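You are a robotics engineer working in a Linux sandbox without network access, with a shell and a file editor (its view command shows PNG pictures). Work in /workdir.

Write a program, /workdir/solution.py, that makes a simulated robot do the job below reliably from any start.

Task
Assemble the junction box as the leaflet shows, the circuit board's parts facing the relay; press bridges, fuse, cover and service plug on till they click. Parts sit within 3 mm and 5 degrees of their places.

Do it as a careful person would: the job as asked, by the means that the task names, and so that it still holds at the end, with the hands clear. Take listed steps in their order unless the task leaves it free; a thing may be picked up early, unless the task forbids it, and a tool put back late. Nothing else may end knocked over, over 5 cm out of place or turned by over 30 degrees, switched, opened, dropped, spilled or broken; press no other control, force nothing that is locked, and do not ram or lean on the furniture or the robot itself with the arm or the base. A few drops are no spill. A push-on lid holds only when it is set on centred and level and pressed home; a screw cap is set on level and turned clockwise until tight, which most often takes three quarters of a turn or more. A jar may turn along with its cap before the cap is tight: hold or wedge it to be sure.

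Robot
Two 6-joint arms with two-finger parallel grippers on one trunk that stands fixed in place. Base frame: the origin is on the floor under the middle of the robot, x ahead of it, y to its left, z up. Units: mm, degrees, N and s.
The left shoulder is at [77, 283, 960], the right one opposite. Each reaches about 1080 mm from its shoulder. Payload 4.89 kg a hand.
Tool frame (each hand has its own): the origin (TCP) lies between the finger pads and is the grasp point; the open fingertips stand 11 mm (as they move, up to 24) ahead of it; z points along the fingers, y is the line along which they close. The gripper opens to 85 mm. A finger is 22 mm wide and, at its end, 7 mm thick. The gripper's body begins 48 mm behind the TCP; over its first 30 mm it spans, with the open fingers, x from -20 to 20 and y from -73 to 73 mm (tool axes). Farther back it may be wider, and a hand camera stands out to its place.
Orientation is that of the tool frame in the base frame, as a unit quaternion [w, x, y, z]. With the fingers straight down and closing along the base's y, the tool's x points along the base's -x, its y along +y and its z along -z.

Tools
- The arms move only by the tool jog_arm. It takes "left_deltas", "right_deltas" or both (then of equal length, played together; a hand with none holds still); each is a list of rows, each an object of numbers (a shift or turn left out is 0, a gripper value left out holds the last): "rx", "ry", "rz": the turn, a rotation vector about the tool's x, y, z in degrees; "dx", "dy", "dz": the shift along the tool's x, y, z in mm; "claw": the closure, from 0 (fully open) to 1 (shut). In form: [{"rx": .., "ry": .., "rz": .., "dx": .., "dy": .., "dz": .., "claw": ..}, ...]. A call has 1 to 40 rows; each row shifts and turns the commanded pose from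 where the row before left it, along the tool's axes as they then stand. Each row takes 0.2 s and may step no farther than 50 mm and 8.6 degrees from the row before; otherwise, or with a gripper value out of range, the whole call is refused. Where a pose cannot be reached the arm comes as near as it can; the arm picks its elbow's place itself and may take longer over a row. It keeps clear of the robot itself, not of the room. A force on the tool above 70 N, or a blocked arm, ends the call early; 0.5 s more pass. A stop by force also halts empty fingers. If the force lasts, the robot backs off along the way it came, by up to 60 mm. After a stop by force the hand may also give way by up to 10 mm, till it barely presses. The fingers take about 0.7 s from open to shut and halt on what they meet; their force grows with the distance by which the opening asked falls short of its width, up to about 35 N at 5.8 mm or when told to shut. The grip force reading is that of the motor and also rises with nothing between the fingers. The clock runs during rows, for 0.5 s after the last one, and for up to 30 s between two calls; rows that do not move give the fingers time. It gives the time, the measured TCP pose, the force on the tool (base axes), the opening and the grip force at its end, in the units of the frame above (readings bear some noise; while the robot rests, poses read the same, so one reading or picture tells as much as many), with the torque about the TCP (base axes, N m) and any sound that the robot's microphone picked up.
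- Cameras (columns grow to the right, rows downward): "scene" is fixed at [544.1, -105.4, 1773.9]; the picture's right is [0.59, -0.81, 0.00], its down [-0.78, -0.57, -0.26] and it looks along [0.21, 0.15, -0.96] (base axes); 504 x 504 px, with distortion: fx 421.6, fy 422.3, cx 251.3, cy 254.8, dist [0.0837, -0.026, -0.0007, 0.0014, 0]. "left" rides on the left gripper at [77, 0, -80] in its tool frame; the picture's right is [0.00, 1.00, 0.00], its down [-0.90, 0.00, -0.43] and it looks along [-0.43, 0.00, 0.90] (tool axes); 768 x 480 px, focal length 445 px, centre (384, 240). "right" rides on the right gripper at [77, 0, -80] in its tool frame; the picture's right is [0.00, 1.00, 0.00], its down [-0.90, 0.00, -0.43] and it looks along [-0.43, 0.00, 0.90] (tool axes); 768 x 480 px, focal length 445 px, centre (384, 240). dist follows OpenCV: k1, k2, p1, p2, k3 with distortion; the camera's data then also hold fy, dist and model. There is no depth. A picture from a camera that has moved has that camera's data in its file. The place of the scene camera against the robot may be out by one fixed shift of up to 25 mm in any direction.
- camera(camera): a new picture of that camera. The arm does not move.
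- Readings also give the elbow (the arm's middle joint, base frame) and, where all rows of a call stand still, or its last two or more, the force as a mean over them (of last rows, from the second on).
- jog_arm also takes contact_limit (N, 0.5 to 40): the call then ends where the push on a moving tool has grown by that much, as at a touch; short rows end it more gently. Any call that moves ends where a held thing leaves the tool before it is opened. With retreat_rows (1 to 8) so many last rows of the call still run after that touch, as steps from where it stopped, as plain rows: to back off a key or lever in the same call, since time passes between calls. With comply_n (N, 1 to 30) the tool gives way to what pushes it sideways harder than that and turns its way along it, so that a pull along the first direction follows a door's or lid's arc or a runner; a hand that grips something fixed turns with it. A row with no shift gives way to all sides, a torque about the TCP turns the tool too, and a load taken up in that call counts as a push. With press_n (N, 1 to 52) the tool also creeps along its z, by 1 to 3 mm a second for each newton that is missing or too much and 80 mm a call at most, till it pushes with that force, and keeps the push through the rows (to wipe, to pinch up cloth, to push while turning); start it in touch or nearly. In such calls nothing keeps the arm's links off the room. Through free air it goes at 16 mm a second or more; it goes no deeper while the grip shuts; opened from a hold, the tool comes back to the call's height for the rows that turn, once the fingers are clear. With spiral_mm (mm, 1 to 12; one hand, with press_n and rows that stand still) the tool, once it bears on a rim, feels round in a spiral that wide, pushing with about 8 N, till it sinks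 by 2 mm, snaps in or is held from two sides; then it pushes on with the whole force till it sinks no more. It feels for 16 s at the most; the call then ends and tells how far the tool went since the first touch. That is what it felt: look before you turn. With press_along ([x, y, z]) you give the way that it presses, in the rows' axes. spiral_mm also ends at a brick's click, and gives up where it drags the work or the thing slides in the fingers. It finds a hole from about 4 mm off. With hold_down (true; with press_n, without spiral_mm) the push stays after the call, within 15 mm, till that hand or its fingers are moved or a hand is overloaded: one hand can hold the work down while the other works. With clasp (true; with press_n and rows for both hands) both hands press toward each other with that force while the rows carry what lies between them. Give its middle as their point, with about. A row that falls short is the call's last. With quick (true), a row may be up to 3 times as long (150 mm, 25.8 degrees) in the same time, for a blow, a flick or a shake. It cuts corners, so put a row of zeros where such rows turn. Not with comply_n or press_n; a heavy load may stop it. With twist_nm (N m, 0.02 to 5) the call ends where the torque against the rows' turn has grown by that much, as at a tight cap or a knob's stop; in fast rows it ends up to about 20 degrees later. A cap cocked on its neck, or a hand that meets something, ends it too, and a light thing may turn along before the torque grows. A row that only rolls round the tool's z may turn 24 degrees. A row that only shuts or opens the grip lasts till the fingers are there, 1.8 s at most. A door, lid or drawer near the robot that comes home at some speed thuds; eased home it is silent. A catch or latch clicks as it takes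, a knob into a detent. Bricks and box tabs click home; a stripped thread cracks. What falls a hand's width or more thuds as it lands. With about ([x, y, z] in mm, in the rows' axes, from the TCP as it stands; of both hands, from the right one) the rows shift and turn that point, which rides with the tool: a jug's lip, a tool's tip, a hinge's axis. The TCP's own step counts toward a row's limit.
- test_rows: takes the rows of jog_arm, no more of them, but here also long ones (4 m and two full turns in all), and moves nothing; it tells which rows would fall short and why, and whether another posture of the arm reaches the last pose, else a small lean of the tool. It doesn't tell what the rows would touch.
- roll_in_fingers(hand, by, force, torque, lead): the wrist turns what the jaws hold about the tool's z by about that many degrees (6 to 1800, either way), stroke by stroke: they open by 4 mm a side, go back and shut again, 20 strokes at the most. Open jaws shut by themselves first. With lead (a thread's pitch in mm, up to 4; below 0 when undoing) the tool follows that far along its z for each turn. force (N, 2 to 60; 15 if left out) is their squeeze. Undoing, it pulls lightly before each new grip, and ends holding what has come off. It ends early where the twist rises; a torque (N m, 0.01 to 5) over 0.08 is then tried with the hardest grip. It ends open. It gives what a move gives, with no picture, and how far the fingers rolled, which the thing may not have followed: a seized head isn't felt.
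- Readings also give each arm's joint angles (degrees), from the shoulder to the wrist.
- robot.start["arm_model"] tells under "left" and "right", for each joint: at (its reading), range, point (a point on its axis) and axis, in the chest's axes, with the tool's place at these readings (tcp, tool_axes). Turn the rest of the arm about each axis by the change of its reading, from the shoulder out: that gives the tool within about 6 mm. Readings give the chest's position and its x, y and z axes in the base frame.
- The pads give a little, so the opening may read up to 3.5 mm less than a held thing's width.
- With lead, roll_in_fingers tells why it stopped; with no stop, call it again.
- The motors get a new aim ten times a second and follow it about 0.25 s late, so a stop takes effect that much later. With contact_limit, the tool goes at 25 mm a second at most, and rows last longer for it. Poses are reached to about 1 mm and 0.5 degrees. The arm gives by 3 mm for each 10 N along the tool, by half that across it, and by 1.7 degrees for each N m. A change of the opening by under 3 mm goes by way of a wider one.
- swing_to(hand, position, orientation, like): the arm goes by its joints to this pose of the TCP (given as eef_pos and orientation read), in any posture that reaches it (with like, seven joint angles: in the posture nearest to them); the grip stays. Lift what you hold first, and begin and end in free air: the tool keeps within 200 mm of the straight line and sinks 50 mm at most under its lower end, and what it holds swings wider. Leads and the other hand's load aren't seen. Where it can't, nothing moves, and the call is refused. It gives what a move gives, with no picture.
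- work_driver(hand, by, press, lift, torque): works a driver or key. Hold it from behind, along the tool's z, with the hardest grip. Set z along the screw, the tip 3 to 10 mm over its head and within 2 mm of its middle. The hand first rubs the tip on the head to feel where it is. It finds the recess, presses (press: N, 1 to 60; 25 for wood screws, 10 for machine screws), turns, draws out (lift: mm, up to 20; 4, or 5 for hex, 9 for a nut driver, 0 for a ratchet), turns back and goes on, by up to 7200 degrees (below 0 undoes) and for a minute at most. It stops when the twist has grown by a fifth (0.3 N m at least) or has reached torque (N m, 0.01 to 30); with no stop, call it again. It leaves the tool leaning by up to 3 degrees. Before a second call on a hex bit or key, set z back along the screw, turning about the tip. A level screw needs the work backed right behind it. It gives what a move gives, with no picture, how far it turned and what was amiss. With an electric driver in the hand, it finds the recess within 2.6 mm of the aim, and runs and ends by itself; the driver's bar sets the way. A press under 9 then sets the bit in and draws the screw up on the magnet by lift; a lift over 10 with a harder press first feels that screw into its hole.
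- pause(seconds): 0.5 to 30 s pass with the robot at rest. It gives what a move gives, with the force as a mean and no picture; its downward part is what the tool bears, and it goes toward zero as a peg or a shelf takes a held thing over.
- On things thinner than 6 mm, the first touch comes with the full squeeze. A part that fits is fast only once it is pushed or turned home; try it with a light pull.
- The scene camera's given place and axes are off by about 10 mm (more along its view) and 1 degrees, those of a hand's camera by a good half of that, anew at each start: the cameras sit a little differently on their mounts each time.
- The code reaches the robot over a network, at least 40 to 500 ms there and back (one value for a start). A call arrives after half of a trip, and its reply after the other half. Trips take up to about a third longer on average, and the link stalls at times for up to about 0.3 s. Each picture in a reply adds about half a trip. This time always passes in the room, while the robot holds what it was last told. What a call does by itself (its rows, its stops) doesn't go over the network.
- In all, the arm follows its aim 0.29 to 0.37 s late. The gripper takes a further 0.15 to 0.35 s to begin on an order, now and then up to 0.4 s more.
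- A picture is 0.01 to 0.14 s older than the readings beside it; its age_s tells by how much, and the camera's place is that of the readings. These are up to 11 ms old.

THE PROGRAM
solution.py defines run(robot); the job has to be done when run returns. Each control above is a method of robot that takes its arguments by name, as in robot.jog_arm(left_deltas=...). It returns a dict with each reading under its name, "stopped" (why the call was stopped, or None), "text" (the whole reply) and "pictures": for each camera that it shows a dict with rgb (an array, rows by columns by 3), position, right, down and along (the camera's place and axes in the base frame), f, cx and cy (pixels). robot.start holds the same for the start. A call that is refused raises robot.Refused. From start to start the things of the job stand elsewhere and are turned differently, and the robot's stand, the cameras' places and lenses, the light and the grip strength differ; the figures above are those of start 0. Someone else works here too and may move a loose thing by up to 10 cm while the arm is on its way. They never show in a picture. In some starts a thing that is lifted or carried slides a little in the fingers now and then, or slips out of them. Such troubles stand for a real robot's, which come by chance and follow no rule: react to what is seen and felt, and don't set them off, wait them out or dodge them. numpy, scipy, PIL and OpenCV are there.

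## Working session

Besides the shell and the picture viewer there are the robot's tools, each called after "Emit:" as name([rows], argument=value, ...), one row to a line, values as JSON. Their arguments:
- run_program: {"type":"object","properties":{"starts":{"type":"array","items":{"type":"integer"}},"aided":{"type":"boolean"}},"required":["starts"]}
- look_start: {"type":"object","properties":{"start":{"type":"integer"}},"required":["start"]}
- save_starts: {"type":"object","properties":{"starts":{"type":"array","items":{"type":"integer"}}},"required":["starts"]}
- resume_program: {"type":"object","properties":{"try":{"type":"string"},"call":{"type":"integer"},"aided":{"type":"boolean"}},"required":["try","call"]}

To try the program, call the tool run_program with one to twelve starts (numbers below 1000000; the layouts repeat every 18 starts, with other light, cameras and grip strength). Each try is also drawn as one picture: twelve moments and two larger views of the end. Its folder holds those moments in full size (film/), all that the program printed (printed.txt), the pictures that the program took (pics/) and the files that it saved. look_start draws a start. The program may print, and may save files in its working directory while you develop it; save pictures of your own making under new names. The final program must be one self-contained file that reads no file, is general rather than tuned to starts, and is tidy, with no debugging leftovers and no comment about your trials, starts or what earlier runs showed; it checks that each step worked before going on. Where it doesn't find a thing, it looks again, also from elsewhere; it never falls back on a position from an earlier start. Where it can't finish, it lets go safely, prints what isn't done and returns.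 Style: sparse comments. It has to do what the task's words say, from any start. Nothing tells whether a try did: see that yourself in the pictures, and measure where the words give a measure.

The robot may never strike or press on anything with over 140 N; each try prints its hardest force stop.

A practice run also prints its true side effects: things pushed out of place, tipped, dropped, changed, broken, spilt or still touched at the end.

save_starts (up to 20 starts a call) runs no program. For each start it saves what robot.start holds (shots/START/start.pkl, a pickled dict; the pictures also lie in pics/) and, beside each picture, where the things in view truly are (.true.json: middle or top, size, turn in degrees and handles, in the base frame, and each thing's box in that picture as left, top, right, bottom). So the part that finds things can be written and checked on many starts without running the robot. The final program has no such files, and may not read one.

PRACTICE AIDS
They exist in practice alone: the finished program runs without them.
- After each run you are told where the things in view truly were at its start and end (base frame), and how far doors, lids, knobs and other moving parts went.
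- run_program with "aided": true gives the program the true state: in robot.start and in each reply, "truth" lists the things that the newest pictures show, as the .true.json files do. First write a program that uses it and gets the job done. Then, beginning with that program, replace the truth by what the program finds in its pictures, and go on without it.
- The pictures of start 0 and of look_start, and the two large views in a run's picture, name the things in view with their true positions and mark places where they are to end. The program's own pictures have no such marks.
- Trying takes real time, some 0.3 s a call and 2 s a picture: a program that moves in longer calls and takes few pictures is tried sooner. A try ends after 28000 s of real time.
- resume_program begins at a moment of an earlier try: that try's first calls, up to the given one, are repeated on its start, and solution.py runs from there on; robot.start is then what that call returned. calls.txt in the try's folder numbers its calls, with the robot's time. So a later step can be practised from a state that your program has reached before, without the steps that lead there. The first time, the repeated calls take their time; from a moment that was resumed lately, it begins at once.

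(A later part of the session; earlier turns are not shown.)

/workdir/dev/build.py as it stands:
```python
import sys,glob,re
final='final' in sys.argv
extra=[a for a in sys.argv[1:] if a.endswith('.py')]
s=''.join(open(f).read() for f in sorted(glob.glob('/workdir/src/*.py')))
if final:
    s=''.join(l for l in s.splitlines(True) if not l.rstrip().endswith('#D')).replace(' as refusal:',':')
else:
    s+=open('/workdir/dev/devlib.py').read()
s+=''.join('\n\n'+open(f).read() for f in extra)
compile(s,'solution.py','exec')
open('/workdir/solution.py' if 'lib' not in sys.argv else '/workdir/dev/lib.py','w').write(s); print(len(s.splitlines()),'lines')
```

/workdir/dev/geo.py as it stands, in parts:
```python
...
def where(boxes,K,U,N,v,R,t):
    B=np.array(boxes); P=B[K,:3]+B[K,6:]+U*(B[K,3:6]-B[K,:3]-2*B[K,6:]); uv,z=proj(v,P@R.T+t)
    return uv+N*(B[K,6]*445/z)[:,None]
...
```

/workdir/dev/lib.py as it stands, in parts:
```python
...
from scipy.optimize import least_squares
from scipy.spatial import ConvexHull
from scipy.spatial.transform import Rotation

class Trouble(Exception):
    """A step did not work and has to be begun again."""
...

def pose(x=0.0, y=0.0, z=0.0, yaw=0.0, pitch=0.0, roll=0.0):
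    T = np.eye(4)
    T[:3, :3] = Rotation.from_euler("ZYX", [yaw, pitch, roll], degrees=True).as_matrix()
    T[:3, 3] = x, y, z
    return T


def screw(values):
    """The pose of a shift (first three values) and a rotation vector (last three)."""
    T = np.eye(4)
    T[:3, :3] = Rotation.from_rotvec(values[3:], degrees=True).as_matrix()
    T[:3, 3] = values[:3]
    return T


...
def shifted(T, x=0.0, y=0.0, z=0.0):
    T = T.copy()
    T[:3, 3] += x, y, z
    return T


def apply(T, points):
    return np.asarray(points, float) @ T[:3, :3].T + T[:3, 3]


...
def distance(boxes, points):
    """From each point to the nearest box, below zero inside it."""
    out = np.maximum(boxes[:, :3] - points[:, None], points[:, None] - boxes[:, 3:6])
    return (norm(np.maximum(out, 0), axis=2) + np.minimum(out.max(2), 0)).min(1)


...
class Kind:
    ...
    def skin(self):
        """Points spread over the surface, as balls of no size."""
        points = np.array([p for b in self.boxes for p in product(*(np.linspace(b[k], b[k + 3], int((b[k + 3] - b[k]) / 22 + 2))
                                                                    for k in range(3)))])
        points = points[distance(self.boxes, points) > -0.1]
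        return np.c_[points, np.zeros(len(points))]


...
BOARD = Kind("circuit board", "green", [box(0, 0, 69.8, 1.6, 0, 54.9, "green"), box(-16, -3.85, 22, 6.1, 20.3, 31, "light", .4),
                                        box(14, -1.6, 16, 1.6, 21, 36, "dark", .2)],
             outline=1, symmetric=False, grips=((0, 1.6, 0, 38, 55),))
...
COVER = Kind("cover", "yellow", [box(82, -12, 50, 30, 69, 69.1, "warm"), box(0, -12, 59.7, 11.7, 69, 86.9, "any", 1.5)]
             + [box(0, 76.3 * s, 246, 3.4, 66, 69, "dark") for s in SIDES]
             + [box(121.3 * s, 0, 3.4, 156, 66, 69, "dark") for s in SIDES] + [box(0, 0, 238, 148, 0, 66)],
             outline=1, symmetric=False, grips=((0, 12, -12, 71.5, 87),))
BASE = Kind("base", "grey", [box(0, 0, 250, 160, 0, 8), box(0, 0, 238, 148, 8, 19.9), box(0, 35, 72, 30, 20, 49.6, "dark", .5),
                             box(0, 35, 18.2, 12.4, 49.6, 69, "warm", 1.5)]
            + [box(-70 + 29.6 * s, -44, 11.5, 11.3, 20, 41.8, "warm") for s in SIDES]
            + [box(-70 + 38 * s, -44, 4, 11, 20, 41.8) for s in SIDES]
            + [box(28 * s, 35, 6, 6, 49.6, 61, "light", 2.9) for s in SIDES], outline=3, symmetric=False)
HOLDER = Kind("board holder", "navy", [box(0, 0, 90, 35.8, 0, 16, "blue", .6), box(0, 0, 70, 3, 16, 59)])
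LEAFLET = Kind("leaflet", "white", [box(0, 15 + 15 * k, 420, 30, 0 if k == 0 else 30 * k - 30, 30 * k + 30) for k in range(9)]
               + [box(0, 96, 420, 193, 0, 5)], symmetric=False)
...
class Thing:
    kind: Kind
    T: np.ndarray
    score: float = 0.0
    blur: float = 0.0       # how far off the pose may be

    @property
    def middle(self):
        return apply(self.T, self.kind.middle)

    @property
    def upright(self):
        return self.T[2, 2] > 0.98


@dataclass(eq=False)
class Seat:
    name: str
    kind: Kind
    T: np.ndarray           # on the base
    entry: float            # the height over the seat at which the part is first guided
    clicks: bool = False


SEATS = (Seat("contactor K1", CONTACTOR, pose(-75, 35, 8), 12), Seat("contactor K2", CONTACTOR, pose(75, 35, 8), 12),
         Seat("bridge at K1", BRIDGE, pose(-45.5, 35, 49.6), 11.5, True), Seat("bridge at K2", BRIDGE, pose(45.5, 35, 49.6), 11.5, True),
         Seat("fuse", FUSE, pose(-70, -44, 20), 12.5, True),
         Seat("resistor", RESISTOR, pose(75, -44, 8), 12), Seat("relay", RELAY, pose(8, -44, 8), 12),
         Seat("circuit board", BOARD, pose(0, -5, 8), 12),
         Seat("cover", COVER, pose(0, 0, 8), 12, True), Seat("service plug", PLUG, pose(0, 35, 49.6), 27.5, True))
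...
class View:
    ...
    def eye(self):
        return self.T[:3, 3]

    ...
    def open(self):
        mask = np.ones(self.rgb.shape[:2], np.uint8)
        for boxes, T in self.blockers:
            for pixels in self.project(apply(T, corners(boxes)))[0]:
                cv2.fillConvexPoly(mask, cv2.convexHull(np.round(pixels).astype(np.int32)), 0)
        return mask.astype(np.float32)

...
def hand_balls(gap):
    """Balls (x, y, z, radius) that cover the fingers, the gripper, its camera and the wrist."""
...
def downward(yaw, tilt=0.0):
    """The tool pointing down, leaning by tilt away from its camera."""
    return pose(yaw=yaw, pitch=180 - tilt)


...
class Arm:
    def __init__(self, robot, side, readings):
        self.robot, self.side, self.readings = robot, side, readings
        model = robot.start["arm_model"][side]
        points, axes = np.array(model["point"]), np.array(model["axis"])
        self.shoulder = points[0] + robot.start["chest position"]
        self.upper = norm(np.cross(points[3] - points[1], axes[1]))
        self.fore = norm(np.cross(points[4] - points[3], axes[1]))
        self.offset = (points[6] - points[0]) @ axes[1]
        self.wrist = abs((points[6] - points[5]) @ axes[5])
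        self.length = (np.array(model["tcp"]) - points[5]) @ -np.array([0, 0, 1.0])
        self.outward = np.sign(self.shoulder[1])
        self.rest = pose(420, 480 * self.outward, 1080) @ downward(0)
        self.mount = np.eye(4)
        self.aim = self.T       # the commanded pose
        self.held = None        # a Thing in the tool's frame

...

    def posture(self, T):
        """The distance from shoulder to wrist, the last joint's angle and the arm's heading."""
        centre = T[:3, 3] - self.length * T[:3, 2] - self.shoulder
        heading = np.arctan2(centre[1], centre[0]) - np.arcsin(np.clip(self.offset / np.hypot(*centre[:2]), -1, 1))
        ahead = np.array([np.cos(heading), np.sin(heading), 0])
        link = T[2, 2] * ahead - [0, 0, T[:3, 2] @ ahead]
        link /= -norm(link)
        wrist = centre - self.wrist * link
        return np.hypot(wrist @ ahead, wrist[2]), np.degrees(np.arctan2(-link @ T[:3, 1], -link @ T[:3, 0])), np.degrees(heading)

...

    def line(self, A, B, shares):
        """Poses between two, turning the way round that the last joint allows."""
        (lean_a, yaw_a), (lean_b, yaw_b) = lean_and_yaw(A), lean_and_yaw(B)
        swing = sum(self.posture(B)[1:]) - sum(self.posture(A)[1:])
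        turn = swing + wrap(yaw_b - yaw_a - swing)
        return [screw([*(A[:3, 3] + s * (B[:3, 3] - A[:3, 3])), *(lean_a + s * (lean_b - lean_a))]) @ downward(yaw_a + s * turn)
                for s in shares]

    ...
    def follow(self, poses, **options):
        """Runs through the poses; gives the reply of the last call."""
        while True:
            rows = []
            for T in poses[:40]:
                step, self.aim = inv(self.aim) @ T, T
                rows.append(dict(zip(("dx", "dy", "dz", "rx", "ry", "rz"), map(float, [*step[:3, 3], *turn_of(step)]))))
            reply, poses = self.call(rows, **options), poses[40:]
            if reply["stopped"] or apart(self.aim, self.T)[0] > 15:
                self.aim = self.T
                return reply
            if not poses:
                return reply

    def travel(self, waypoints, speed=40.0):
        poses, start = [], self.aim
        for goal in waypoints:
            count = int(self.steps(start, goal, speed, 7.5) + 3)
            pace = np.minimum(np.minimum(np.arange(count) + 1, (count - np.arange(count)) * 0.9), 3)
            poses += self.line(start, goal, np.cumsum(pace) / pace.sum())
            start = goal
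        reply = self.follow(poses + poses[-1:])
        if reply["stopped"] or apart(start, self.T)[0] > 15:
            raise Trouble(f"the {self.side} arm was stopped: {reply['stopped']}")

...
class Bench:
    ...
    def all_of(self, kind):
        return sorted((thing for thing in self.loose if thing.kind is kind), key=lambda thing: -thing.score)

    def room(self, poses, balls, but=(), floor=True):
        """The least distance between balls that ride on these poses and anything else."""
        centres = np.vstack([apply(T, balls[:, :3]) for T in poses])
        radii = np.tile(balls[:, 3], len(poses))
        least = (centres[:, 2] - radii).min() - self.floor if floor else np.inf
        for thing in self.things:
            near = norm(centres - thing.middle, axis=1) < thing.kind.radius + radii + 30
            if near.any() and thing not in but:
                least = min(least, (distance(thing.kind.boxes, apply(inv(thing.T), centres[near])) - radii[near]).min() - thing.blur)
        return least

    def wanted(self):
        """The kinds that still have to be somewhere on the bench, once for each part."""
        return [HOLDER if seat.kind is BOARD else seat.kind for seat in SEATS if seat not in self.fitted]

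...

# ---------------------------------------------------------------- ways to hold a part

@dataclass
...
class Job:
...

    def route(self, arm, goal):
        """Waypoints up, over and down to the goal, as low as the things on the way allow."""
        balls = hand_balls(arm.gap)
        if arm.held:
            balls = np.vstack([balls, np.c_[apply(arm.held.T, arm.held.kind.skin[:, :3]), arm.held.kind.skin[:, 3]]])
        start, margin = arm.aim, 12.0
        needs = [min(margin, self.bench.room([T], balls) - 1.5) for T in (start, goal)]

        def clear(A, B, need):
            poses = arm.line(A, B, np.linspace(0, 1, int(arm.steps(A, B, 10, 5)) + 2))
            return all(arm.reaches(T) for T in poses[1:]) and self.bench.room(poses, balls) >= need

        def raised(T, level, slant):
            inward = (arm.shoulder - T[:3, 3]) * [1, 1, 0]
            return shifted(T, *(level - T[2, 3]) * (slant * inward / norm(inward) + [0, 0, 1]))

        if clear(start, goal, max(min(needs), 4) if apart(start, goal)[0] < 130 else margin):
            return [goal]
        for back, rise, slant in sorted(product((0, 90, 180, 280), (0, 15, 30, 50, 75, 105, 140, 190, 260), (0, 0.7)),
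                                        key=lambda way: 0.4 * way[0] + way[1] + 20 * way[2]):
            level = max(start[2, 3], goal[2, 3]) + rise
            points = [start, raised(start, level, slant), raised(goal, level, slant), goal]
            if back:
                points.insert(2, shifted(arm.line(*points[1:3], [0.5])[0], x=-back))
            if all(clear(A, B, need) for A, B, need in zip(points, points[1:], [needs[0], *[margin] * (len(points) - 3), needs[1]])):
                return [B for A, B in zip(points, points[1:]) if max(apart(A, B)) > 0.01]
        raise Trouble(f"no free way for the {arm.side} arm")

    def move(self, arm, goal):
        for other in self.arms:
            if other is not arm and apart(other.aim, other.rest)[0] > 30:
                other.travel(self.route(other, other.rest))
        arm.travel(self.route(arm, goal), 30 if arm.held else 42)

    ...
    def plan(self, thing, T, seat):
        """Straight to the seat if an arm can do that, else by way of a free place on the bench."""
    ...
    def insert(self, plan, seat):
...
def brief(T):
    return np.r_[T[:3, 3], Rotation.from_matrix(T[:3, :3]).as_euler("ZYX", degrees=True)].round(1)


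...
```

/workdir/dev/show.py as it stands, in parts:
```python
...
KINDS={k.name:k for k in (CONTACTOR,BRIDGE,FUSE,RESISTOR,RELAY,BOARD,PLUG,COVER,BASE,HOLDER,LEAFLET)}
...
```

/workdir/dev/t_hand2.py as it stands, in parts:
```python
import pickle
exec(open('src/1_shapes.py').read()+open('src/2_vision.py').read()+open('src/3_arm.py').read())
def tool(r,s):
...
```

```bash
cd /workdir; for s in 8 9; do echo == $s; grep -v '^ *\[look' runs/014_start$s/log.txt | awk '/^relay/{f=1} f' | cut -c1-210 | grep -v '^   thing' | head -48; done
```

```text
== 8
relay right grip 0 direct [ 957.  -334.8  739.9  102.2    0.     0. ]
   measured [ 957.1 -334.3  739.9  103.7    0.     0. ] share 0.98 moved [ 0.4 -0.2  0.   1.6  0.   0. ]
   measured [ 956.8 -334.   739.9  104.4    0.     0. ] share 0.97 moved [0.4 0.2 0.  0.7 0.  0. ]
   measured [ 957.  -334.2  739.9  104.9    0.     0. ] share 0.85 moved [-0.3 -0.1  0.   0.5  0.   0. ]
   gap 23.8 force [-0.2  0.3 -0.9] off [-0.6  1.  -0.8 -0.1  0.   0. ]
   hold [ 0.4 -0.2  0.6  0.  -2.3  0. ] share 0.96 gap 23.8 TRUE [ 0.9  0.3 -0.1] tilt 0 yaw 0
   lifted None 23.8 [ 0.9  0.4 -1. ]
   hold [2.9 0.6 6.2 0.  2.1 0. ] share 0.36 gap 23.8 TRUE [ 0.6 -0.4 16.3] tilt 5 yaw 0
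   hold [ 3.3 -0.4  5.6  0.   1.   0. ] share 0.26 gap 23.8 TRUE [ 0.3  0.2 15.5] tilt 6 yaw 0
   base 0 of 0 
   down [-0.2 -1.8  7.2 -0.1  0.1 -0.6] [-2.4 -1.2 19.1] 23.8  None
   hold [ 0.8  0.1 -4.1  0.   0.7 -0. ] share 0.89 gap 23.8 TRUE [ 1.9  0.1 -4.9] tilt 1 yaw 0
   base 0 of 2 
   seated [-0.  -0.9 -0.1 -0.5  0.   0. ] 0.21
   board 0 0.0 0.74 [933.6 246.4 743.9  75.9   0.   -3.3]
   board 180 1.0 0.83 [ 933.7  246.3  743.9 -104.    -0.     3.4]
circuit board left grip 0 direct [ 933.7  246.3  743.9 -104.    -0.     3.4]
   measured [ 933.4  246.1  743.8 -104.3    0.     2.8] share 0.58 moved [ 0.2 -0.3  0.  -0.3 -0.  -0.7]
   measured [ 933.6  245.4  743.9 -104.2    0.     2.9] share 0.74 moved [ 0.7  0.4  0.   0.1 -0.   0.1]
   measured [ 933.6  245.5  743.9 -104.2    0.     2.8] share 0.65 moved [-0.1 -0.1  0.   0.   0.  -0. ]
   gap 1.4 force [-0.3 -0.2 -0.2] off [-0.6 -1.1  0.3  0.1 -0.2  0.1]
   hold [-0.1  0.6  0.5  0.   0.5 -0. ] share 0.41 gap 1.4 TRUE [ 1.   0.6 -0.7] tilt 0 yaw 0
   lifted None 1.4 [ 0.2  0.1 -0.6]
   hold [ 1.5  0.2 -4.  -0.   0.7 -0. ] share 0.84 gap 1.4 TRUE [ 0.7 -0.2 -0.4] tilt 0 yaw 0
   hold [ 1.1 -0.3 -2.5  0.   0.7 -0. ] share 0.59 gap 1.4 TRUE [ 1.  -0.5 -0.3] tilt 0 yaw 0
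   base 0 of 0 
   down [ 0.7  0.2 12.1 -0.2 -0.3 -0.1] [-0.9  0.2  1.2] 1.4 10 (left hand): the force on the tool changed by as much as  None
   down [ 2.2  0.1 11.5 -0.2 -0.3 -0.1] [-1.4 -0.6  0.7] 1.4 10 (left hand): the force on the tool changed by as much as  None
   down [-1.6 -0.8 11.4 -0.2 -0.3 -0.1] [-0.3 -0.2  0.8] 1.4 10 (left hand): the force on the tool changed by as much as  None
   down [ 4.1  0.6 11.4 -0.2 -0.3 -0.1] [-0.4  0.1 -0.1] 1.4 11 (left hand): the force on the tool changed by as much as  None
   down [-2.9  0.6 11.4 -0.2 -0.3 -0.1] [-1.   0.3  1.2] 1.4 10 (left hand): the force on the tool changed by as much as  None
   at [ 744.3  -44.7  827.1  109.8    0.2 -179.9] 1.4 [ 0.  -0.3  0.8]
   set down [ 1.   2.7 15.  -0.2  0.2  0.5]
   board 0 0.0 0.0 [933.8 246.2 743.9  75.9   0.    0. ]
   board 180 0.0 0.13 [ 934.1  246.2  743.9 -101.9    0.1   -3.2]
   board 0 0.0 0.0 [933.8 246.2 743.9  75.9   0.    0. ]
   board 180 0.0 0.14 [ 934.   246.2  743.9 -101.8    0.1   -3.2]
   board 0 0.0 0.0 [933.8 246.2 743.9  75.9   0.    0. ]
   board 180 0.0 0.08 [ 934.5  246.1  743.9 -103.5    0.    -4. ]
   board 0 0.0 0.0 [933.8 246.2 743.9  75.9   0.    0. ]
   board 180 0.0 0.15 [ 934.1  246.1  743.9 -101.9    0.1   -3.6]
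== 9
relay left grip 0 direct [514.5 -47.7 740.8 169.5   0.    0. ]
   measured [516.1 -47.4 740.8 170.1   0.    0. ] share 1.0 moved [-1.6 -0.6  0.   0.6  0.   0. ]
   measured [515.7 -47.6 740.8 170.3   0.    0. ] share 1.0 moved [0.3 0.3 0.  0.1 0.  0. ]
   measured [515.9 -47.5 740.8 170.3   0.    0. ] share 1.0 moved [-0.2 -0.1  0.   0.1  0.   0. ]
   gap 24.0 force [-0.1  0.3  0.5] off [-0.4 -0.1  0.4 -0.  -0.2  0.1]
   hold [ 0.5 -0.  -0.1 -0.  -2.9 -0. ] share 0.9 gap 24.0 TRUE [-0.2 -0.3  0.8] tilt 0 yaw -0
   lifted None 24.0 [ 0.1 -0.2  0.2]
   hold [ 0.2 -0.1  0.2 -0.  -0.6 -0. ] share 0.92 gap 24.0 TRUE [-0.5 -0.3  1.1] tilt 0 yaw -0
   hold [ 0.2 -0.1 -0.3 -0.  -0.6 -0. ] share 0.92 gap 24.0 TRUE [-1.   0.2  0.9] tilt 0 yaw 0
   base 1 of 1 [-0.03  0.19  0.02]
   down [-0.5  0.2 -0.1  0.1  0.  -0. ] [-1.9  1.3  5. ] 24.0  None
   hold [ 0.3 -0.1 -7.1 -0.  -2.1 -0. ] share 0.48 gap 24.0 TRUE [-0.2  0.5  0.7] tilt 0 yaw 0
   base 3 of 3 [-0.06 -0.34  0.04]
   seated [-0.2  0.4  0.7  0.7  0.   0. ] 0.49
   board 0 0.0 0.82 [809.  218.8 744.8 109.5  -0.   -4.4]
   board 180 1.0 0.9 [810.  219.2 744.8 -70.4   0.    5.4]
circuit board left grip 0 direct [810.  219.2 744.8 -70.4   0.    5.4]
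   measured [809.9 218.9 744.8 -70.7   0.    3.9] share 0.68 moved [ 0.2 -0.1  0.  -0.3 -0.  -1.5]
   measured [810.  218.9 744.8 -69.9  -0.    3.3] share 0.7 moved [ 0.   0.   0.   0.8  0.  -0.5]
   measured [809.9 219.  744.8 -69.9  -0.    3.3] share 0.64 moved [-0.1 -0.   0.   0.  -0.   0. ]
   gap 1.6 force [-0.2  0.3  0.3] off [ 0.3 -0.4  0.4  0.   0.1  0.2]
   hold [-0.9 -0.1 -0.1  0.  -0.1  0. ] share 0.37 gap 1.6 TRUE [0.3 0.1 1.2] tilt 0 yaw -0
   lifted None 1.6 [-0.3  0.5  0.3]
   hold [-0.4  0.2 -0.3  0.   0.9  0. ] share 0.4 gap 1.6 TRUE [ 0.4 -0.2  0.8] tilt 0 yaw -0
   at [ 768.3  208.3  871.2  -82.1   -0.1 -179.9] 0.1 [0.5 0.3 0.5]
   lost [{'name': 'green circuit board', 'centre': [759.0, 203.0, 743.0], 'size': [70.0, 8.0, 55.0], 'yaw': -66.0, 'tilt': 90, 'foot_top_z': [734.0, 752.0]}]
   board 0 0.0 0.0 [809.5 219.1 744.8 109.8   0.    0. ]
   board 180 0.0 0.15 [810.5 219.5 744.8 -69.5   0.   -5.5]
```

```bash
cd /workdir; for s in 8 9 10 11 15; do echo == $s; grep -E 'lost|^   at ' runs/014_start$s/log.txt | cut -c1-330; done; echo; for s in 6 7 8 9 10 11 12 14 15 16; do echo -n "$s: "; grep -o 'TRUE \[[^]]*\]' runs/014_start$s/log.txt | python3 -c "
import sys,re
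v=[list(map(float,re.findall(r'-?[\d.]+',l))) for l in sys.stdin]
print(len(v), [x for x in v if max(map(abs,x))>2.5])"; done
```

```text
== 8
   at [ 830.3 -114.8  815.   120.8    7.5 -179.6] 0.1 [-0.4 -1.  -0.5]
   lost [{'name': 'black contactor', 'centre': [862.0, -174.0, 766.0], 'size': [44.0, 36.0, 53.0], 'yaw': -87.0, 'tilt': 0, 'foot_top_z': [740.0, 793.0]}, {'name': 'black contactor', 'centre': [756.0, 38.0, 774.0], 'size': [44.0, 36.0, 53.0], 'yaw': 110.0, 'tilt': 0, 'foot_top_z': [748.0, 801.0]}]
   at [ 744.3  -44.7  827.1  109.8    0.2 -179.9] 1.4 [ 0.  -0.3  0.8]
== 9
   at [ 710.3 -171.5  826.2 -158.2   -0.  -179.8] 54.4 [ 0.4 -0.1  0.1]
   at [ 710.1 -171.2  889.8 -158.2   -0.  -179.8] 54.4 [-0.9 -0.2 -0.2]
   at [ 759.1 -158.1  848.5 -138.6    0.3  180. ] 0.1 [ 1.2 -2.5 -0.5]
   lost [{'name': 'black contactor', 'centre': [755.0, -27.0, 774.0], 'size': [44.0, 36.0, 53.0], 'yaw': 165.0, 'tilt': 0, 'foot_top_z': [748.0, 801.0]}, {'name': 'black contactor', 'centre': [789.0, -168.0, 766.0], 'size': [44.0, 36.0, 53.0], 'yaw': -87.0, 'tilt': 0, 'foot_top_z': [740.0, 793.0]}]
   at [ 768.3  208.3  871.2  -82.1   -0.1 -179.9] 0.1 [0.5 0.3 0.5]
   lost [{'name': 'green circuit board', 'centre': [759.0, 203.0, 743.0], 'size': [70.0, 8.0, 55.0], 'yaw': -66.0, 'tilt': 90, 'foot_top_z': [734.0, 752.0]}]
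== 10
   at [ 532.2 -228.2  789.3  164.7   -0.1 -180. ] 0.1 [-0.2  0.4  0.1]
   lost [{'name': 'copper bridge', 'centre': [593.0, -149.0, 749.0], 'size': [51.0, 16.0, 19.0], 'yaw': 166.0, 'tilt': 0, 'foot_top_z': [740.0, 759.0]}, {'name': 'copper bridge', 'centre': [530.0, -231.0, 749.0], 'size': [51.0, 16.0, 19.0], 'yaw': -16.0, 'tilt': 0, 'foot_top_z': [740.0, 759.0]}]
   at [ 592.3 -150.   789.4  166.3    0.1  179.9] 0.0 [ 0.6 -0.8 -0.1]
   lost [{'name': 'copper bridge', 'centre': [592.0, -150.0, 750.0], 'size': [51.0, 16.0, 19.0], 'yaw': 164.0, 'tilt': 0, 'foot_top_z': [740.0, 759.0]}, {'name': 'copper bridge', 'centre': [549.0, 63.0, 800.0], 'size': [51.0, 16.0, 19.0], 'yaw': 8.0, 'tilt': 0, 'foot_top_z': [790.0, 809.0]}]
   at [ 592.7 -149.7  794.6  164.    -0.2 -179.7] 34.2 [-0.9  0.3 -0.2]
   at [ 539.8  -17.7  807.7 -172.1   -0.5 -179.9] 22.1 [-2.1 -2.2 -2.3]
== 11
   at [ 700.2   48.4  910.5 -136.3    0.   180. ] 0.2 [ 0.2  0.7 -0.1]
   lost [{'name': 'orange service plug', 'centre': [615.0, 132.0, 765.0], 'size': [48.0, 38.0, 50.0], 'yaw': 26.0, 'tilt': 0, 'foot_top_z': [740.0, 790.0]}]
   at [ 663.9   84.   907.7 -143.5   -0.   179.7] 0.3 [ 2.2 -0.5 -0.9]
   lost [{'name': 'orange service plug', 'centre': [615.0, 131.0, 765.0], 'size': [48.0, 38.0, 50.0], 'yaw': 26.0, 'tilt': 0, 'foot_top_z': [740.0, 790.0]}]
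== 15
   at [ 834.8   40.8  834.3  157.7    0.  -179.9] 48.4 [ 0.3  0.8 -1.2]
   at [ 738.9  -19.4  816.7  157.9    0.1 -179.7] 0.1 [ 0.3 -0.2 -0.5]
   lost [{'name': 'blue relay', 'centre': [698.0, -118.0, 757.0], 'size': [30.0, 24.0, 34.0], 'yaw': 169.0, 'tilt': 0, 'foot_top_z': [740.0, 774.0]}]
   at [ 747.9   -5.4  804.1  158.1   -0.7 -179.9] 23.8 [-3.3  1.5 -2.5]

6: 40 []
7: 40 []
8: 33 [[3.0, 0.6, 22.2], [0.6, -0.4, 16.3], [0.3, 0.2, 15.5], [1.9, 0.1, -4.9]]
9: 32 []
10: 46 [[0.2, 0.0, 22.2], [-0.4, 0.6, 7.5]]
11: 44 []
12: 40 []
14: 34 []
15: 45 [[-1.0, -0.3, 15.4], [-1.0, -0.2, 14.9], [0.2, 0.1, 4.3], [-0.4, -0.1, 4.2]]
16: 28 []
```

```bash
cd /workdir
cp -r src tmp/src_run14
python3 - <<'E'
import re
p='src/3_arm.py'; s=open(p).read()
a=s.index('    def posture(self, T):'); b=s.index('    def line(self')
s=s[:a]+'''    @property
    def balls(self):
        """The hand with its load."""
        load = [np.c_[apply(self.held.T, self.held.kind.skin), np.zeros(len(self.held.kind.skin))]] if self.held else []
        return np.vstack([hand_balls(self.gap), *load])

    def posture(self, T):
        """The distance from shoulder to wrist, the last joint's angle and the arm's heading, for one pose or many."""
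        x, y, z, at = np.moveaxis(T[..., :3, :], -1, 0)
        centre = at - self.length * z - self.shoulder
        heading = np.arctan2(centre[..., 1], centre[..., 0]) - np.arcsin(np.clip(self.offset / norm(centre[..., :2], axis=-1), -1, 1))
        ahead = np.stack([np.cos(heading), np.sin(heading), 0 * heading], -1)
        link = np.cross(z, np.cross(ahead, UP))
        wrist = centre + self.wrist * link / norm(link, axis=-1, keepdims=True)
        roll = np.arctan2((link * y).sum(-1), (link * x).sum(-1))
        return np.hypot((wrist * ahead).sum(-1), wrist[..., 2]), np.degrees(roll), np.degrees(heading)

    def reaches(self, T, spare=0.0):
        stretch, roll, _ = self.posture(T)
        return (230 < stretch) & (stretch < self.upper + self.fore - 6 - spare) & (abs(roll) < 172 - spare / 2)

'''+s[b:]
s=s.replace('''        return [screw([*(A[:3, 3] + s * (B[:3, 3] - A[:3, 3])), *(lean_a + s * (lean_b - lean_a))]) @ downward(yaw_a + s * turn)
                for s in shares]''','''        shares = np.array(shares)[:, None]
        leans = Rotation.from_rotvec(lean_a + shares * (lean_b - lean_a), degrees=True)
        poses = np.tile(np.eye(4), (len(shares), 1, 1))
        poses[:, :3, :3] = (leans * Rotation.from_rotvec((yaw_a + shares * turn) * UP, degrees=True)).as_matrix()
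        poses[:, :3, 3] = A[:3, 3] + shares * (B[:3, 3] - A[:3, 3])
        return poses @ downward(0)''')
s=s.replace("poses += self.line(start, goal, np.cumsum(pace) / pace.sum())","poses.extend(self.line(start, goal, np.cumsum(pace) / pace.sum()))")
s=s.replace("            if not poses:\n","            if not len(poses):\n")
s=s.replace("(np.array(model[\"tcp\"]) - points[5]) @ -np.array([0, 0, 1.0])","(points[5] - model[\"tcp\"]) @ UP")
open(p,'w').write(s)

p='src/1_shapes.py'; s=open(p).read()
s=s.replace('''def pose(x=0.0''','''UP = np.array([0.0, 0.0, 1.0])


def pose(x=0.0''',1)
s=s.replace('''"""Points spread over the surface, as balls of no size."""''','''"""Points spread over the surface."""''')
s=s.replace('''        points = points[distance(self.boxes, points) > -0.1]
        return np.c_[points, np.zeros(len(points))]''','''        return points[distance(self.boxes, points) > -0.1]''')
s=s.replace("from scipy.spatial import ConvexHull\n","from scipy.sparse import coo_matrix\nfrom scipy.sparse.csgraph import dijkstra\n")
open(p,'w').write(s)

p='src/4_job.py'; s=open(p).read()
a=s.index('    def room(self'); b=s.index('    def wanted(self')
s=s[:a]+'''    def rooms(self, poses, balls, but=(), floor=True):
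        """For each pose, the least distance between balls that ride on it and anything else."""
        poses = np.asarray(poses)
        centres = (balls[:, :3] @ poses[:, :3, :3].transpose(0, 2, 1) + poses[:, None, :3, 3]).reshape(-1, 3)
        radii = np.tile(balls[:, 3], len(poses))
        gaps = centres[:, 2] - self.floor if floor else np.full(len(radii), np.inf)
        for thing in self.things:
            if thing not in but:
                points = apply(thing.T, thing.kind.points)
                near = np.flatnonzero(centres[:, 2] - radii < points[:, 2].max() + 35)
                for k in (0, 1):
                    near = near[abs(centres[near, k] - thing.middle[k]) - radii[near] < abs(points[:, k] - thing.middle[k]).max() + 35]
                if len(near):
                    gaps[near] = np.minimum(gaps[near], distance(thing.kind.boxes, apply(inv(thing.T), centres[near])) - thing.blur)
        return (gaps - radii).reshape(len(poses), -1).min(1)

    def room(self, poses, balls, but=(), floor=True):
        return self.rooms(poses, balls, but, floor).min()

'''+s[b:]
a=s.index('    def route(self'); b=s.index('    def move(self')
s=s[:a]+s[b:]
s=s.replace("other.travel(self.route(other, other.rest))","other.travel(route(self.bench, other, other.rest))").replace("arm.travel(self.route(arm, goal)","arm.travel(route(self.bench, arm, goal)")
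s=s.replace('''# ---------------------------------------------------------------- ways to hold a part
''','''# ---------------------------------------------------------------- ways through the room

def route(bench, arm, goal):
    """Waypoints to the goal that keep clear of things and within reach; a load is carried low."""
    start, balls, margin = arm.aim, arm.balls, 17.0 if arm.held else 30.0
    low, high = sorted((start[2, 3], goal[2, 3]))
    tightest = bench.room([start, goal], balls)

    def tolls(poses):
        room = bench.rooms(poses, balls)
        toll = 1 + (np.maximum(margin - room, 0) / 2.5) ** 2 + bool(arm.held) * (poses[:, 2, 3] - low) / 30
        free = arm.reaches(poses) | (norm(poses[:, :3, 3] - start[:3, 3], axis=1) < 2)
        return np.where(free & (room > min(4, tightest - 1)), toll, np.inf)

    def straight(A, B):
        steps = arm.steps(A, B, 8, 4)
        return 8 * steps * tolls(arm.line(A, B, (np.arange(int(steps) + 1) + 0.5) / int(steps + 1))).mean()

    if straight(start, goal) <= 9 * arm.steps(start, goal, 8, 4):
        return [goal]

    # A lattice of poses: along the straight line, on many levels, and drawn in toward the shoulder.
    steps = arm.steps(start, goal, 20, 10)
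    line = arm.line(start, goal, np.linspace(0, 1, int(steps) + 2))
    levels = np.unique(np.r_[np.arange(low, max(high + 40, bench.floor + 250), 12), high])
    inward = (arm.shoulder - line[:, :3, 3]) * [1, 1, 0]
    inward /= norm(inward, axis=1, keepdims=True)
    for pulls in (np.arange(0, 50, 16), np.arange(0, 300, 16)):
        nodes = np.tile(line[:, None, None], (1, len(levels), len(pulls), 1, 1))
        nodes[..., :3, 3] += pulls[:, None] * inward[:, None, None]
        nodes[..., 2, 3] = levels[:, None]
        toll = np.concatenate([tolls(layer.reshape(-1, 4, 4)) for layer in nodes])
        index = np.arange(len(toll)).reshape(nodes.shape[:3])
        nodes, padded = nodes.reshape(-1, 4, 4), np.pad(index, 1, "edge")
        edges = []
        for step in product((1, 2), (0, 1, 2), (0, 1, 2)):
            a, b = index.ravel(), padded[tuple(slice(k, k + n) for k, n in zip(step, index.shape))].ravel()
            edges.append(a * len(toll) + b)
        a, b = np.divmod(np.unique(edges), len(toll))
        along = (a // index[0].size != b // index[0].size) * 20 * steps / (len(line) - 1)
        weights = (np.maximum(norm(nodes[a, :3, 3] - nodes[b, :3, 3], axis=1), along) + 0.01) * (toll[a] + toll[b]) / 2
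        first, last = (index[k, levels.searchsorted(T[2, 3]), 0] for k, T in ((0, start), (-1, goal)))
        spent, before = dijkstra(coo_matrix((weights, (a, b)), (len(toll),) * 2), indices=first, return_predecessors=True)
        if np.isfinite(spent[last]):
            break
    else:
        raise Trouble(f"there is no free way for the {arm.side} arm")

    path = [last]
    while path[0] != first:
        path.insert(0, before[path[0]])
    waypoints = []
    while len(path) > 1:
        skip = next(k for k in range(len(path) - 1, 0, -1)
                    if k == 1 or straight(nodes[path[0]], nodes[path[k]]) < 1.05 * (spent[path[k]] - spent[path[0]]) + 5)
        path = path[skip:]
        waypoints.append(nodes[path[0]])
    return waypoints


# ---------------------------------------------------------------- ways to hold a part
''')
open(p,'w').write(s)
E
python3 dev/build.py lib
cat > dev/t_route.py <<'E'
import sys,pickle,glob,time
from show import *
import lib
lib.log=lambda *a:None
class R: pass
RUNS={**{i:f'13.{i}' for i in range(6)},**{i:f'14.{i}' for i in range(6,17)},17:'12.17'}
def world(i):
    r=R(); r.start=pickle.load(open(f'/workdir/shots/{i}/start.pkl','rb')); job=Job(r); b=job.bench
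    a,_,st=RUNS[i].partition('.'); meta=pickle.load(open(f'/workdir/runs/{int(a):03d}_start{st}/meta.pkl','rb'))
    m=next(m for m in meta if any(t[0]=='contactor' for t in m['things'] or []))
    for n,T,s in m['things']:
        k=KINDS[n]
        if k is BASE: b.base=Thing(k,T)
        else: b.loose.append(Thing(k,T,s,8*(k is LEAFLET)))
    b.floor=b.base.T[2,3]
    return job
def go(job,arm,goal,tag,stats):
    t=time.time()
    try: w=route(job.bench,arm,goal)
    except Trouble as e:
        print('   NO WAY',tag,brief(arm.aim),brief(goal),job.bench.rooms([arm.aim,goal],arm.balls).round(),arm.posture(np.array([arm.aim,goal]))); arm.aim=goal; return
    P=np.concatenate([arm.line(A,B,np.linspace(0,1,int(arm.steps(A,B,4,2))+2)) for A,B in zip([arm.aim]+w,w)])
    r=job.bench.rooms(P,arm.balls)
    stats.append((time.time()-t,len(w),r.min(),bool(arm.held)))
    if r.min()<min(11,r[0]-1,r[-1]-1) or not arm.reaches(P).all(): print('   tight',tag,r[[0,-1]].round(),r.min().round(),arm.reaches(P).all())
    if '-v' in sys.argv and arm.held: print(tag,[tuple(int(x) for x in T[:3,3]-[0,0,740]) for T in [arm.aim]+w])
    arm.aim=goal
if __name__=='__main__':
  for i in [int(a) for a in sys.argv[1:] if a[0]!='-']:
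    job=world(i); b=job.bench; stats=[]; out=[]
    for arm in job.arms: arm.aim=arm.rest
    for seat in SEATS:
      while seat not in b.fitted:
        if seat.kind is BOARD: c=[(h,h.T@pose(z=4,yaw=0)) for h in b.all_of(HOLDER)[:1]]
        else: c=[(t,t.T) for t in b.all_of(seat.kind)]
        ps=[p for t,T in c if (p:=job.plan(t,T,seat))]
        if not ps: print('   NO PLAN',seat.name,[brief(T) for _,T in c]); break
        p=min(ps,key=lambda p:p.cost); arm=p.arm; out.append(f"{seat.name[:3]}:{arm.side[0]}{p.grip.cost:.0f}{'' if p.direct else '*'}")
        for o in job.arms:
            if o is not arm: go(job,o,o.rest,'rest',stats)
        G=p.T@p.grip.T; g=arm.side+'_finger_gap'
        backs=[k for k in (110,90,70,50) if arm.reaches(G@pose(z=-k)) and b.room([G@pose(z=-k)],hand_balls(85))>10]
        go(job,arm,G@pose(z=-(backs+[p.grip.depth+20])[0]),'hover '+seat.name,stats)
        arm.aim=shifted(G,z=22); arm.readings[g]=p.grip.width; arm.held=Thing(seat.kind,inv(p.grip.T))
        if seat.kind is not BOARD: b.loose.remove(p.thing)
        goal=(b.base.T@p.goal if p.direct else p.goal)@p.grip.T
        go(job,arm,shifted(goal,z=seat.entry+(50 if seat.kind is COVER else 18) if p.direct else 15),'carry '+seat.name,stats)
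        if p.direct: b.fitted[seat]=p.goal
        else: b.loose.append(Thing(seat.kind,p.goal,.9))
        arm.held=None; arm.aim=goal@pose(z=-p.grip.depth-30); arm.readings[g]=85
    s=np.array(stats); print(i,*out,'time',s[:,0].sum().round(1),s[:,0].max().round(1),'wp',s[:,1].max())
E
cd dev; export OMP_NUM_THREADS=1; python3 t_route.py -v 0 13
```

```text
1363 lines
carry contactor K1 [(691, -210, 61), (740, -104, 77), (810, 120, 77), (826, 155, 97), (834, 210, 97), (858, 223, 85), (889, 215, 77)]
carry contactor K2 [(946, -45, 63), (848, -2, 80), (728, 85, 80), (678, 115, 56)]
carry contactor K2 [(680, 120, 61), (759, 100, 77), (815, 84, 77), (848, 72, 77), (867, 67, 77)]
carry bridge at K1 [(714, -89, 48), (844, 179, 96), (869, 190, 105), (885, 186, 105)]
carry bridge at K2 [(843, -272, 48), (800, -40, 41)]
carry bridge at K2 [(800, -40, 48), (818, 64, 84), (841, 72, 96), (863, 81, 105), (871, 96, 105)]
carry fuse [(686, 28, 52), (749, 184, 64), (784, 210, 88), (810, 222, 88), (810, 222, 81)]
carry resistor [(999, -4, 62), (902, -22, 67), (819, -37, 67), (786, -43, 55)]
carry resistor [(800, -40, 60), (795, 10, 76), (789, 78, 76)]
carry relay [(863, -106, 61), (795, 95, 97), (786, 133, 85), (798, 143, 77)]
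   tight hover circuit board [329.  24.] 24.0 False
carry circuit board [(971, 423, 87), (955, 423, 87), (948, 409, 111), (948, 409, 123), (951, 381, 147), (931, 340, 147), (867, 277, 111), (831, 240, 135), (845, 161, 123), (838, 147, 99)]
carry cover [(820, 459, 117), (825, 323, 189), (831, 148, 177), (831, 148, 165)]
   tight carry service plug [22. 21.] 11.0 True
carry service plug [(691, 354, 80), (744, 252, 140), (772, 234, 152), (838, 174, 176), (865, 155, 164), (878, 141, 153)]
0 con:l0 con:r24* con:l0 bri:l0 bri:r0* bri:l0 fus:l0 res:l42* res:l0 rel:r8 cir:l0 cov:l0 ser:l0 time 2.6 0.8 wp 9.0
carry contactor K1 [(832, -161, 63), (762, 5, 79), (751, 97, 123), (754, 181, 123), (778, 202, 87), (778, 202, 79)]
carry contactor K2 [(1052, -81, 62), (912, -83, 67), (873, -84, 79), (833, -84, 55)]
carry contactor K2 [(840, -80, 61), (816, -11, 77), (792, 56, 77)]
carry bridge at K1 [(624, 83, 48), (688, 136, 84), (750, 172, 96), (781, 176, 106)]
carry bridge at K2 [(618, -114, 48), (667, -57, 72), (789, 86, 106)]
carry fuse [(929, -230, 52), (776, -48, 52), (750, 0, 88), (700, 193, 88), (700, 193, 81)]
carry resistor [(678, -30, 60), (686, -12, 72), (698, 13, 76), (714, 49, 76)]
carry relay [(778, -189, 60), (729, -44, 60), (716, 11, 96), (699, 86, 96), (707, 115, 76)]
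carry circuit board [(902, 331, 87), (869, 312, 99), (789, 256, 111), (757, 216, 147), (741, 196, 147), (733, 186, 135), (745, 127, 99)]
carry cover [(714, 405, 117), (724, 293, 189), (738, 126, 177), (738, 126, 165)]
carry service plug [(900, 163, 80), (851, 149, 152), (785, 131, 153)]
13 con:r16 con:r48* con:r0 bri:l0 bri:l0 fus:r0 res:l0 rel:r0 cir:l0 cov:l0 ser:l0 time 1.8 0.3 wp 6.0
```

```bash
cd /workdir/dev; export OMP_NUM_THREADS=1; sed -i 's/print(.   tight.,tag,r\[\[0,-1\]\].round(),r.min().round(),arm.reaches(P).all())/print("   tight",tag,r[[0,-1]].round(),r.min().round(),np.array(arm.posture(P[~arm.reaches(P)]))[:2,:4])/' t_route.py; python3 t_route.py $(seq 0 17)
```

```text
   tight hover circuit board [329.  24.] 24.0 [[811.3 ]
 [ 89.16]]
   tight carry service plug [22. 21.] 11.0 []
0 con:l0 con:r24* con:l0 bri:l0 bri:r0* bri:l0 fus:l0 res:l42* res:l0 rel:r8 cir:l0 cov:l0 ser:l0 time 2.3 0.6 wp 9.0
1 con:r0 con:r8 bri:r0 bri:r8 fus:r0 res:r0 rel:l0 cir:l0 cov:l0 ser:l0 time 1.6 0.3 wp 8.0
2 con:l0 con:r0 bri:l0 bri:r0 fus:r0 res:r0 rel:r0 cir:l0 cov:l0 ser:l0 time 2.1 0.5 wp 8.0
3 con:r0 con:l0 bri:l0 bri:l0 fus:r0 res:l0 rel:r0 cir:l0 cov:l0 ser:l0 time 2.6 0.5 wp 7.0
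4 con:r0* con:l0 con:r41* con:l0 bri:l0 bri:r8 fus:l0 res:r0 rel:r0 cir:l0 cov:l0 ser:l0 time 2.0 0.3 wp 6.0
5 con:l0 con:l0 bri:l0 bri:l0 fus:r0 res:r0 rel:r0 cir:l0 cov:l0 ser:l0 time 2.0 0.7 wp 10.0
6 con:l0 con:r0 bri:l0 bri:r0 fus:l0 res:l0 rel:l0 cir:l0 cov:l0 ser:l0 time 1.3 0.2 wp 5.0
7 con:r0 con:r0 bri:r0 bri:r0 fus:r0 res:l0 rel:l0 cir:l0 cov:l0 ser:r0 time 1.7 0.4 wp 8.0
   tight carry contactor K1 [22. 17.] 9.0 []
8 con:r0 con:r8 bri:l0 bri:r0 fus:r0 res:r0 rel:r0 cir:l0 cov:l0 ser:l0 time 1.8 0.4 wp 8.0
   tight carry bridge at K1 [22. 15.] 9.0 []
   tight carry service plug [22. 21.] 11.0 []
9 con:r0 con:r0 bri:r0 bri:r0 fus:l0 res:l0 rel:l0 cir:l0 cov:l0 ser:l0 time 1.6 0.3 wp 7.0
10 con:r0 con:l0 bri:r0 bri:l0 fus:r0 res:r0 rel:r0 cir:l0 cov:l0 ser:r0 time 1.4 0.2 wp 8.0
11 con:r0 con:r0 bri:r0 bri:r0 fus:r0 res:r0 rel:r0 cir:l0 cov:l0 ser:r0 time 1.9 0.6 wp 9.0
12 con:r0 con:r0 bri:r0 bri:r0 fus:l16 res:r0 rel:r0 cir:l0 cov:l0 ser:l0 time 1.7 0.4 wp 7.0
13 con:r16 con:r48* con:r0 bri:l0 bri:l0 fus:r0 res:l0 rel:r0 cir:l0 cov:l0 ser:l0 time 1.7 0.3 wp 6.0
   tight hover bridge at K1 [ 68. 126.] 68.0 [[811.95]
 [ 60.81]]
14 con:r24* con:l0 con:r41* con:r0 bri:r0* bri:l0 bri:r8 fus:l0 res:r0 rel:r0 cir:l16 cov:l0 ser:l0 time 2.2 0.5 wp 7.0
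   tight carry bridge at K1 [22. 15.] 11.0 []
15 con:r0 con:r0 bri:r0 bri:r0 fus:l0 res:r0 rel:r0 cir:l0 cov:l0 ser:l0 time 1.7 0.3 wp 6.0
16 con:r0 con:r0 bri:r0 bri:r0 fus:l16 res:r0 rel:r0 cir:l0 cov:l0 ser:l0 time 1.6 0.4 wp 6.0
17 con:r0 con:r0 bri:r8 bri:l25* bri:l0 fus:r0 res:r0 rel:l0 cir:l8 cov:l0 ser:l0 time 2.3 0.5 wp 7.0
```

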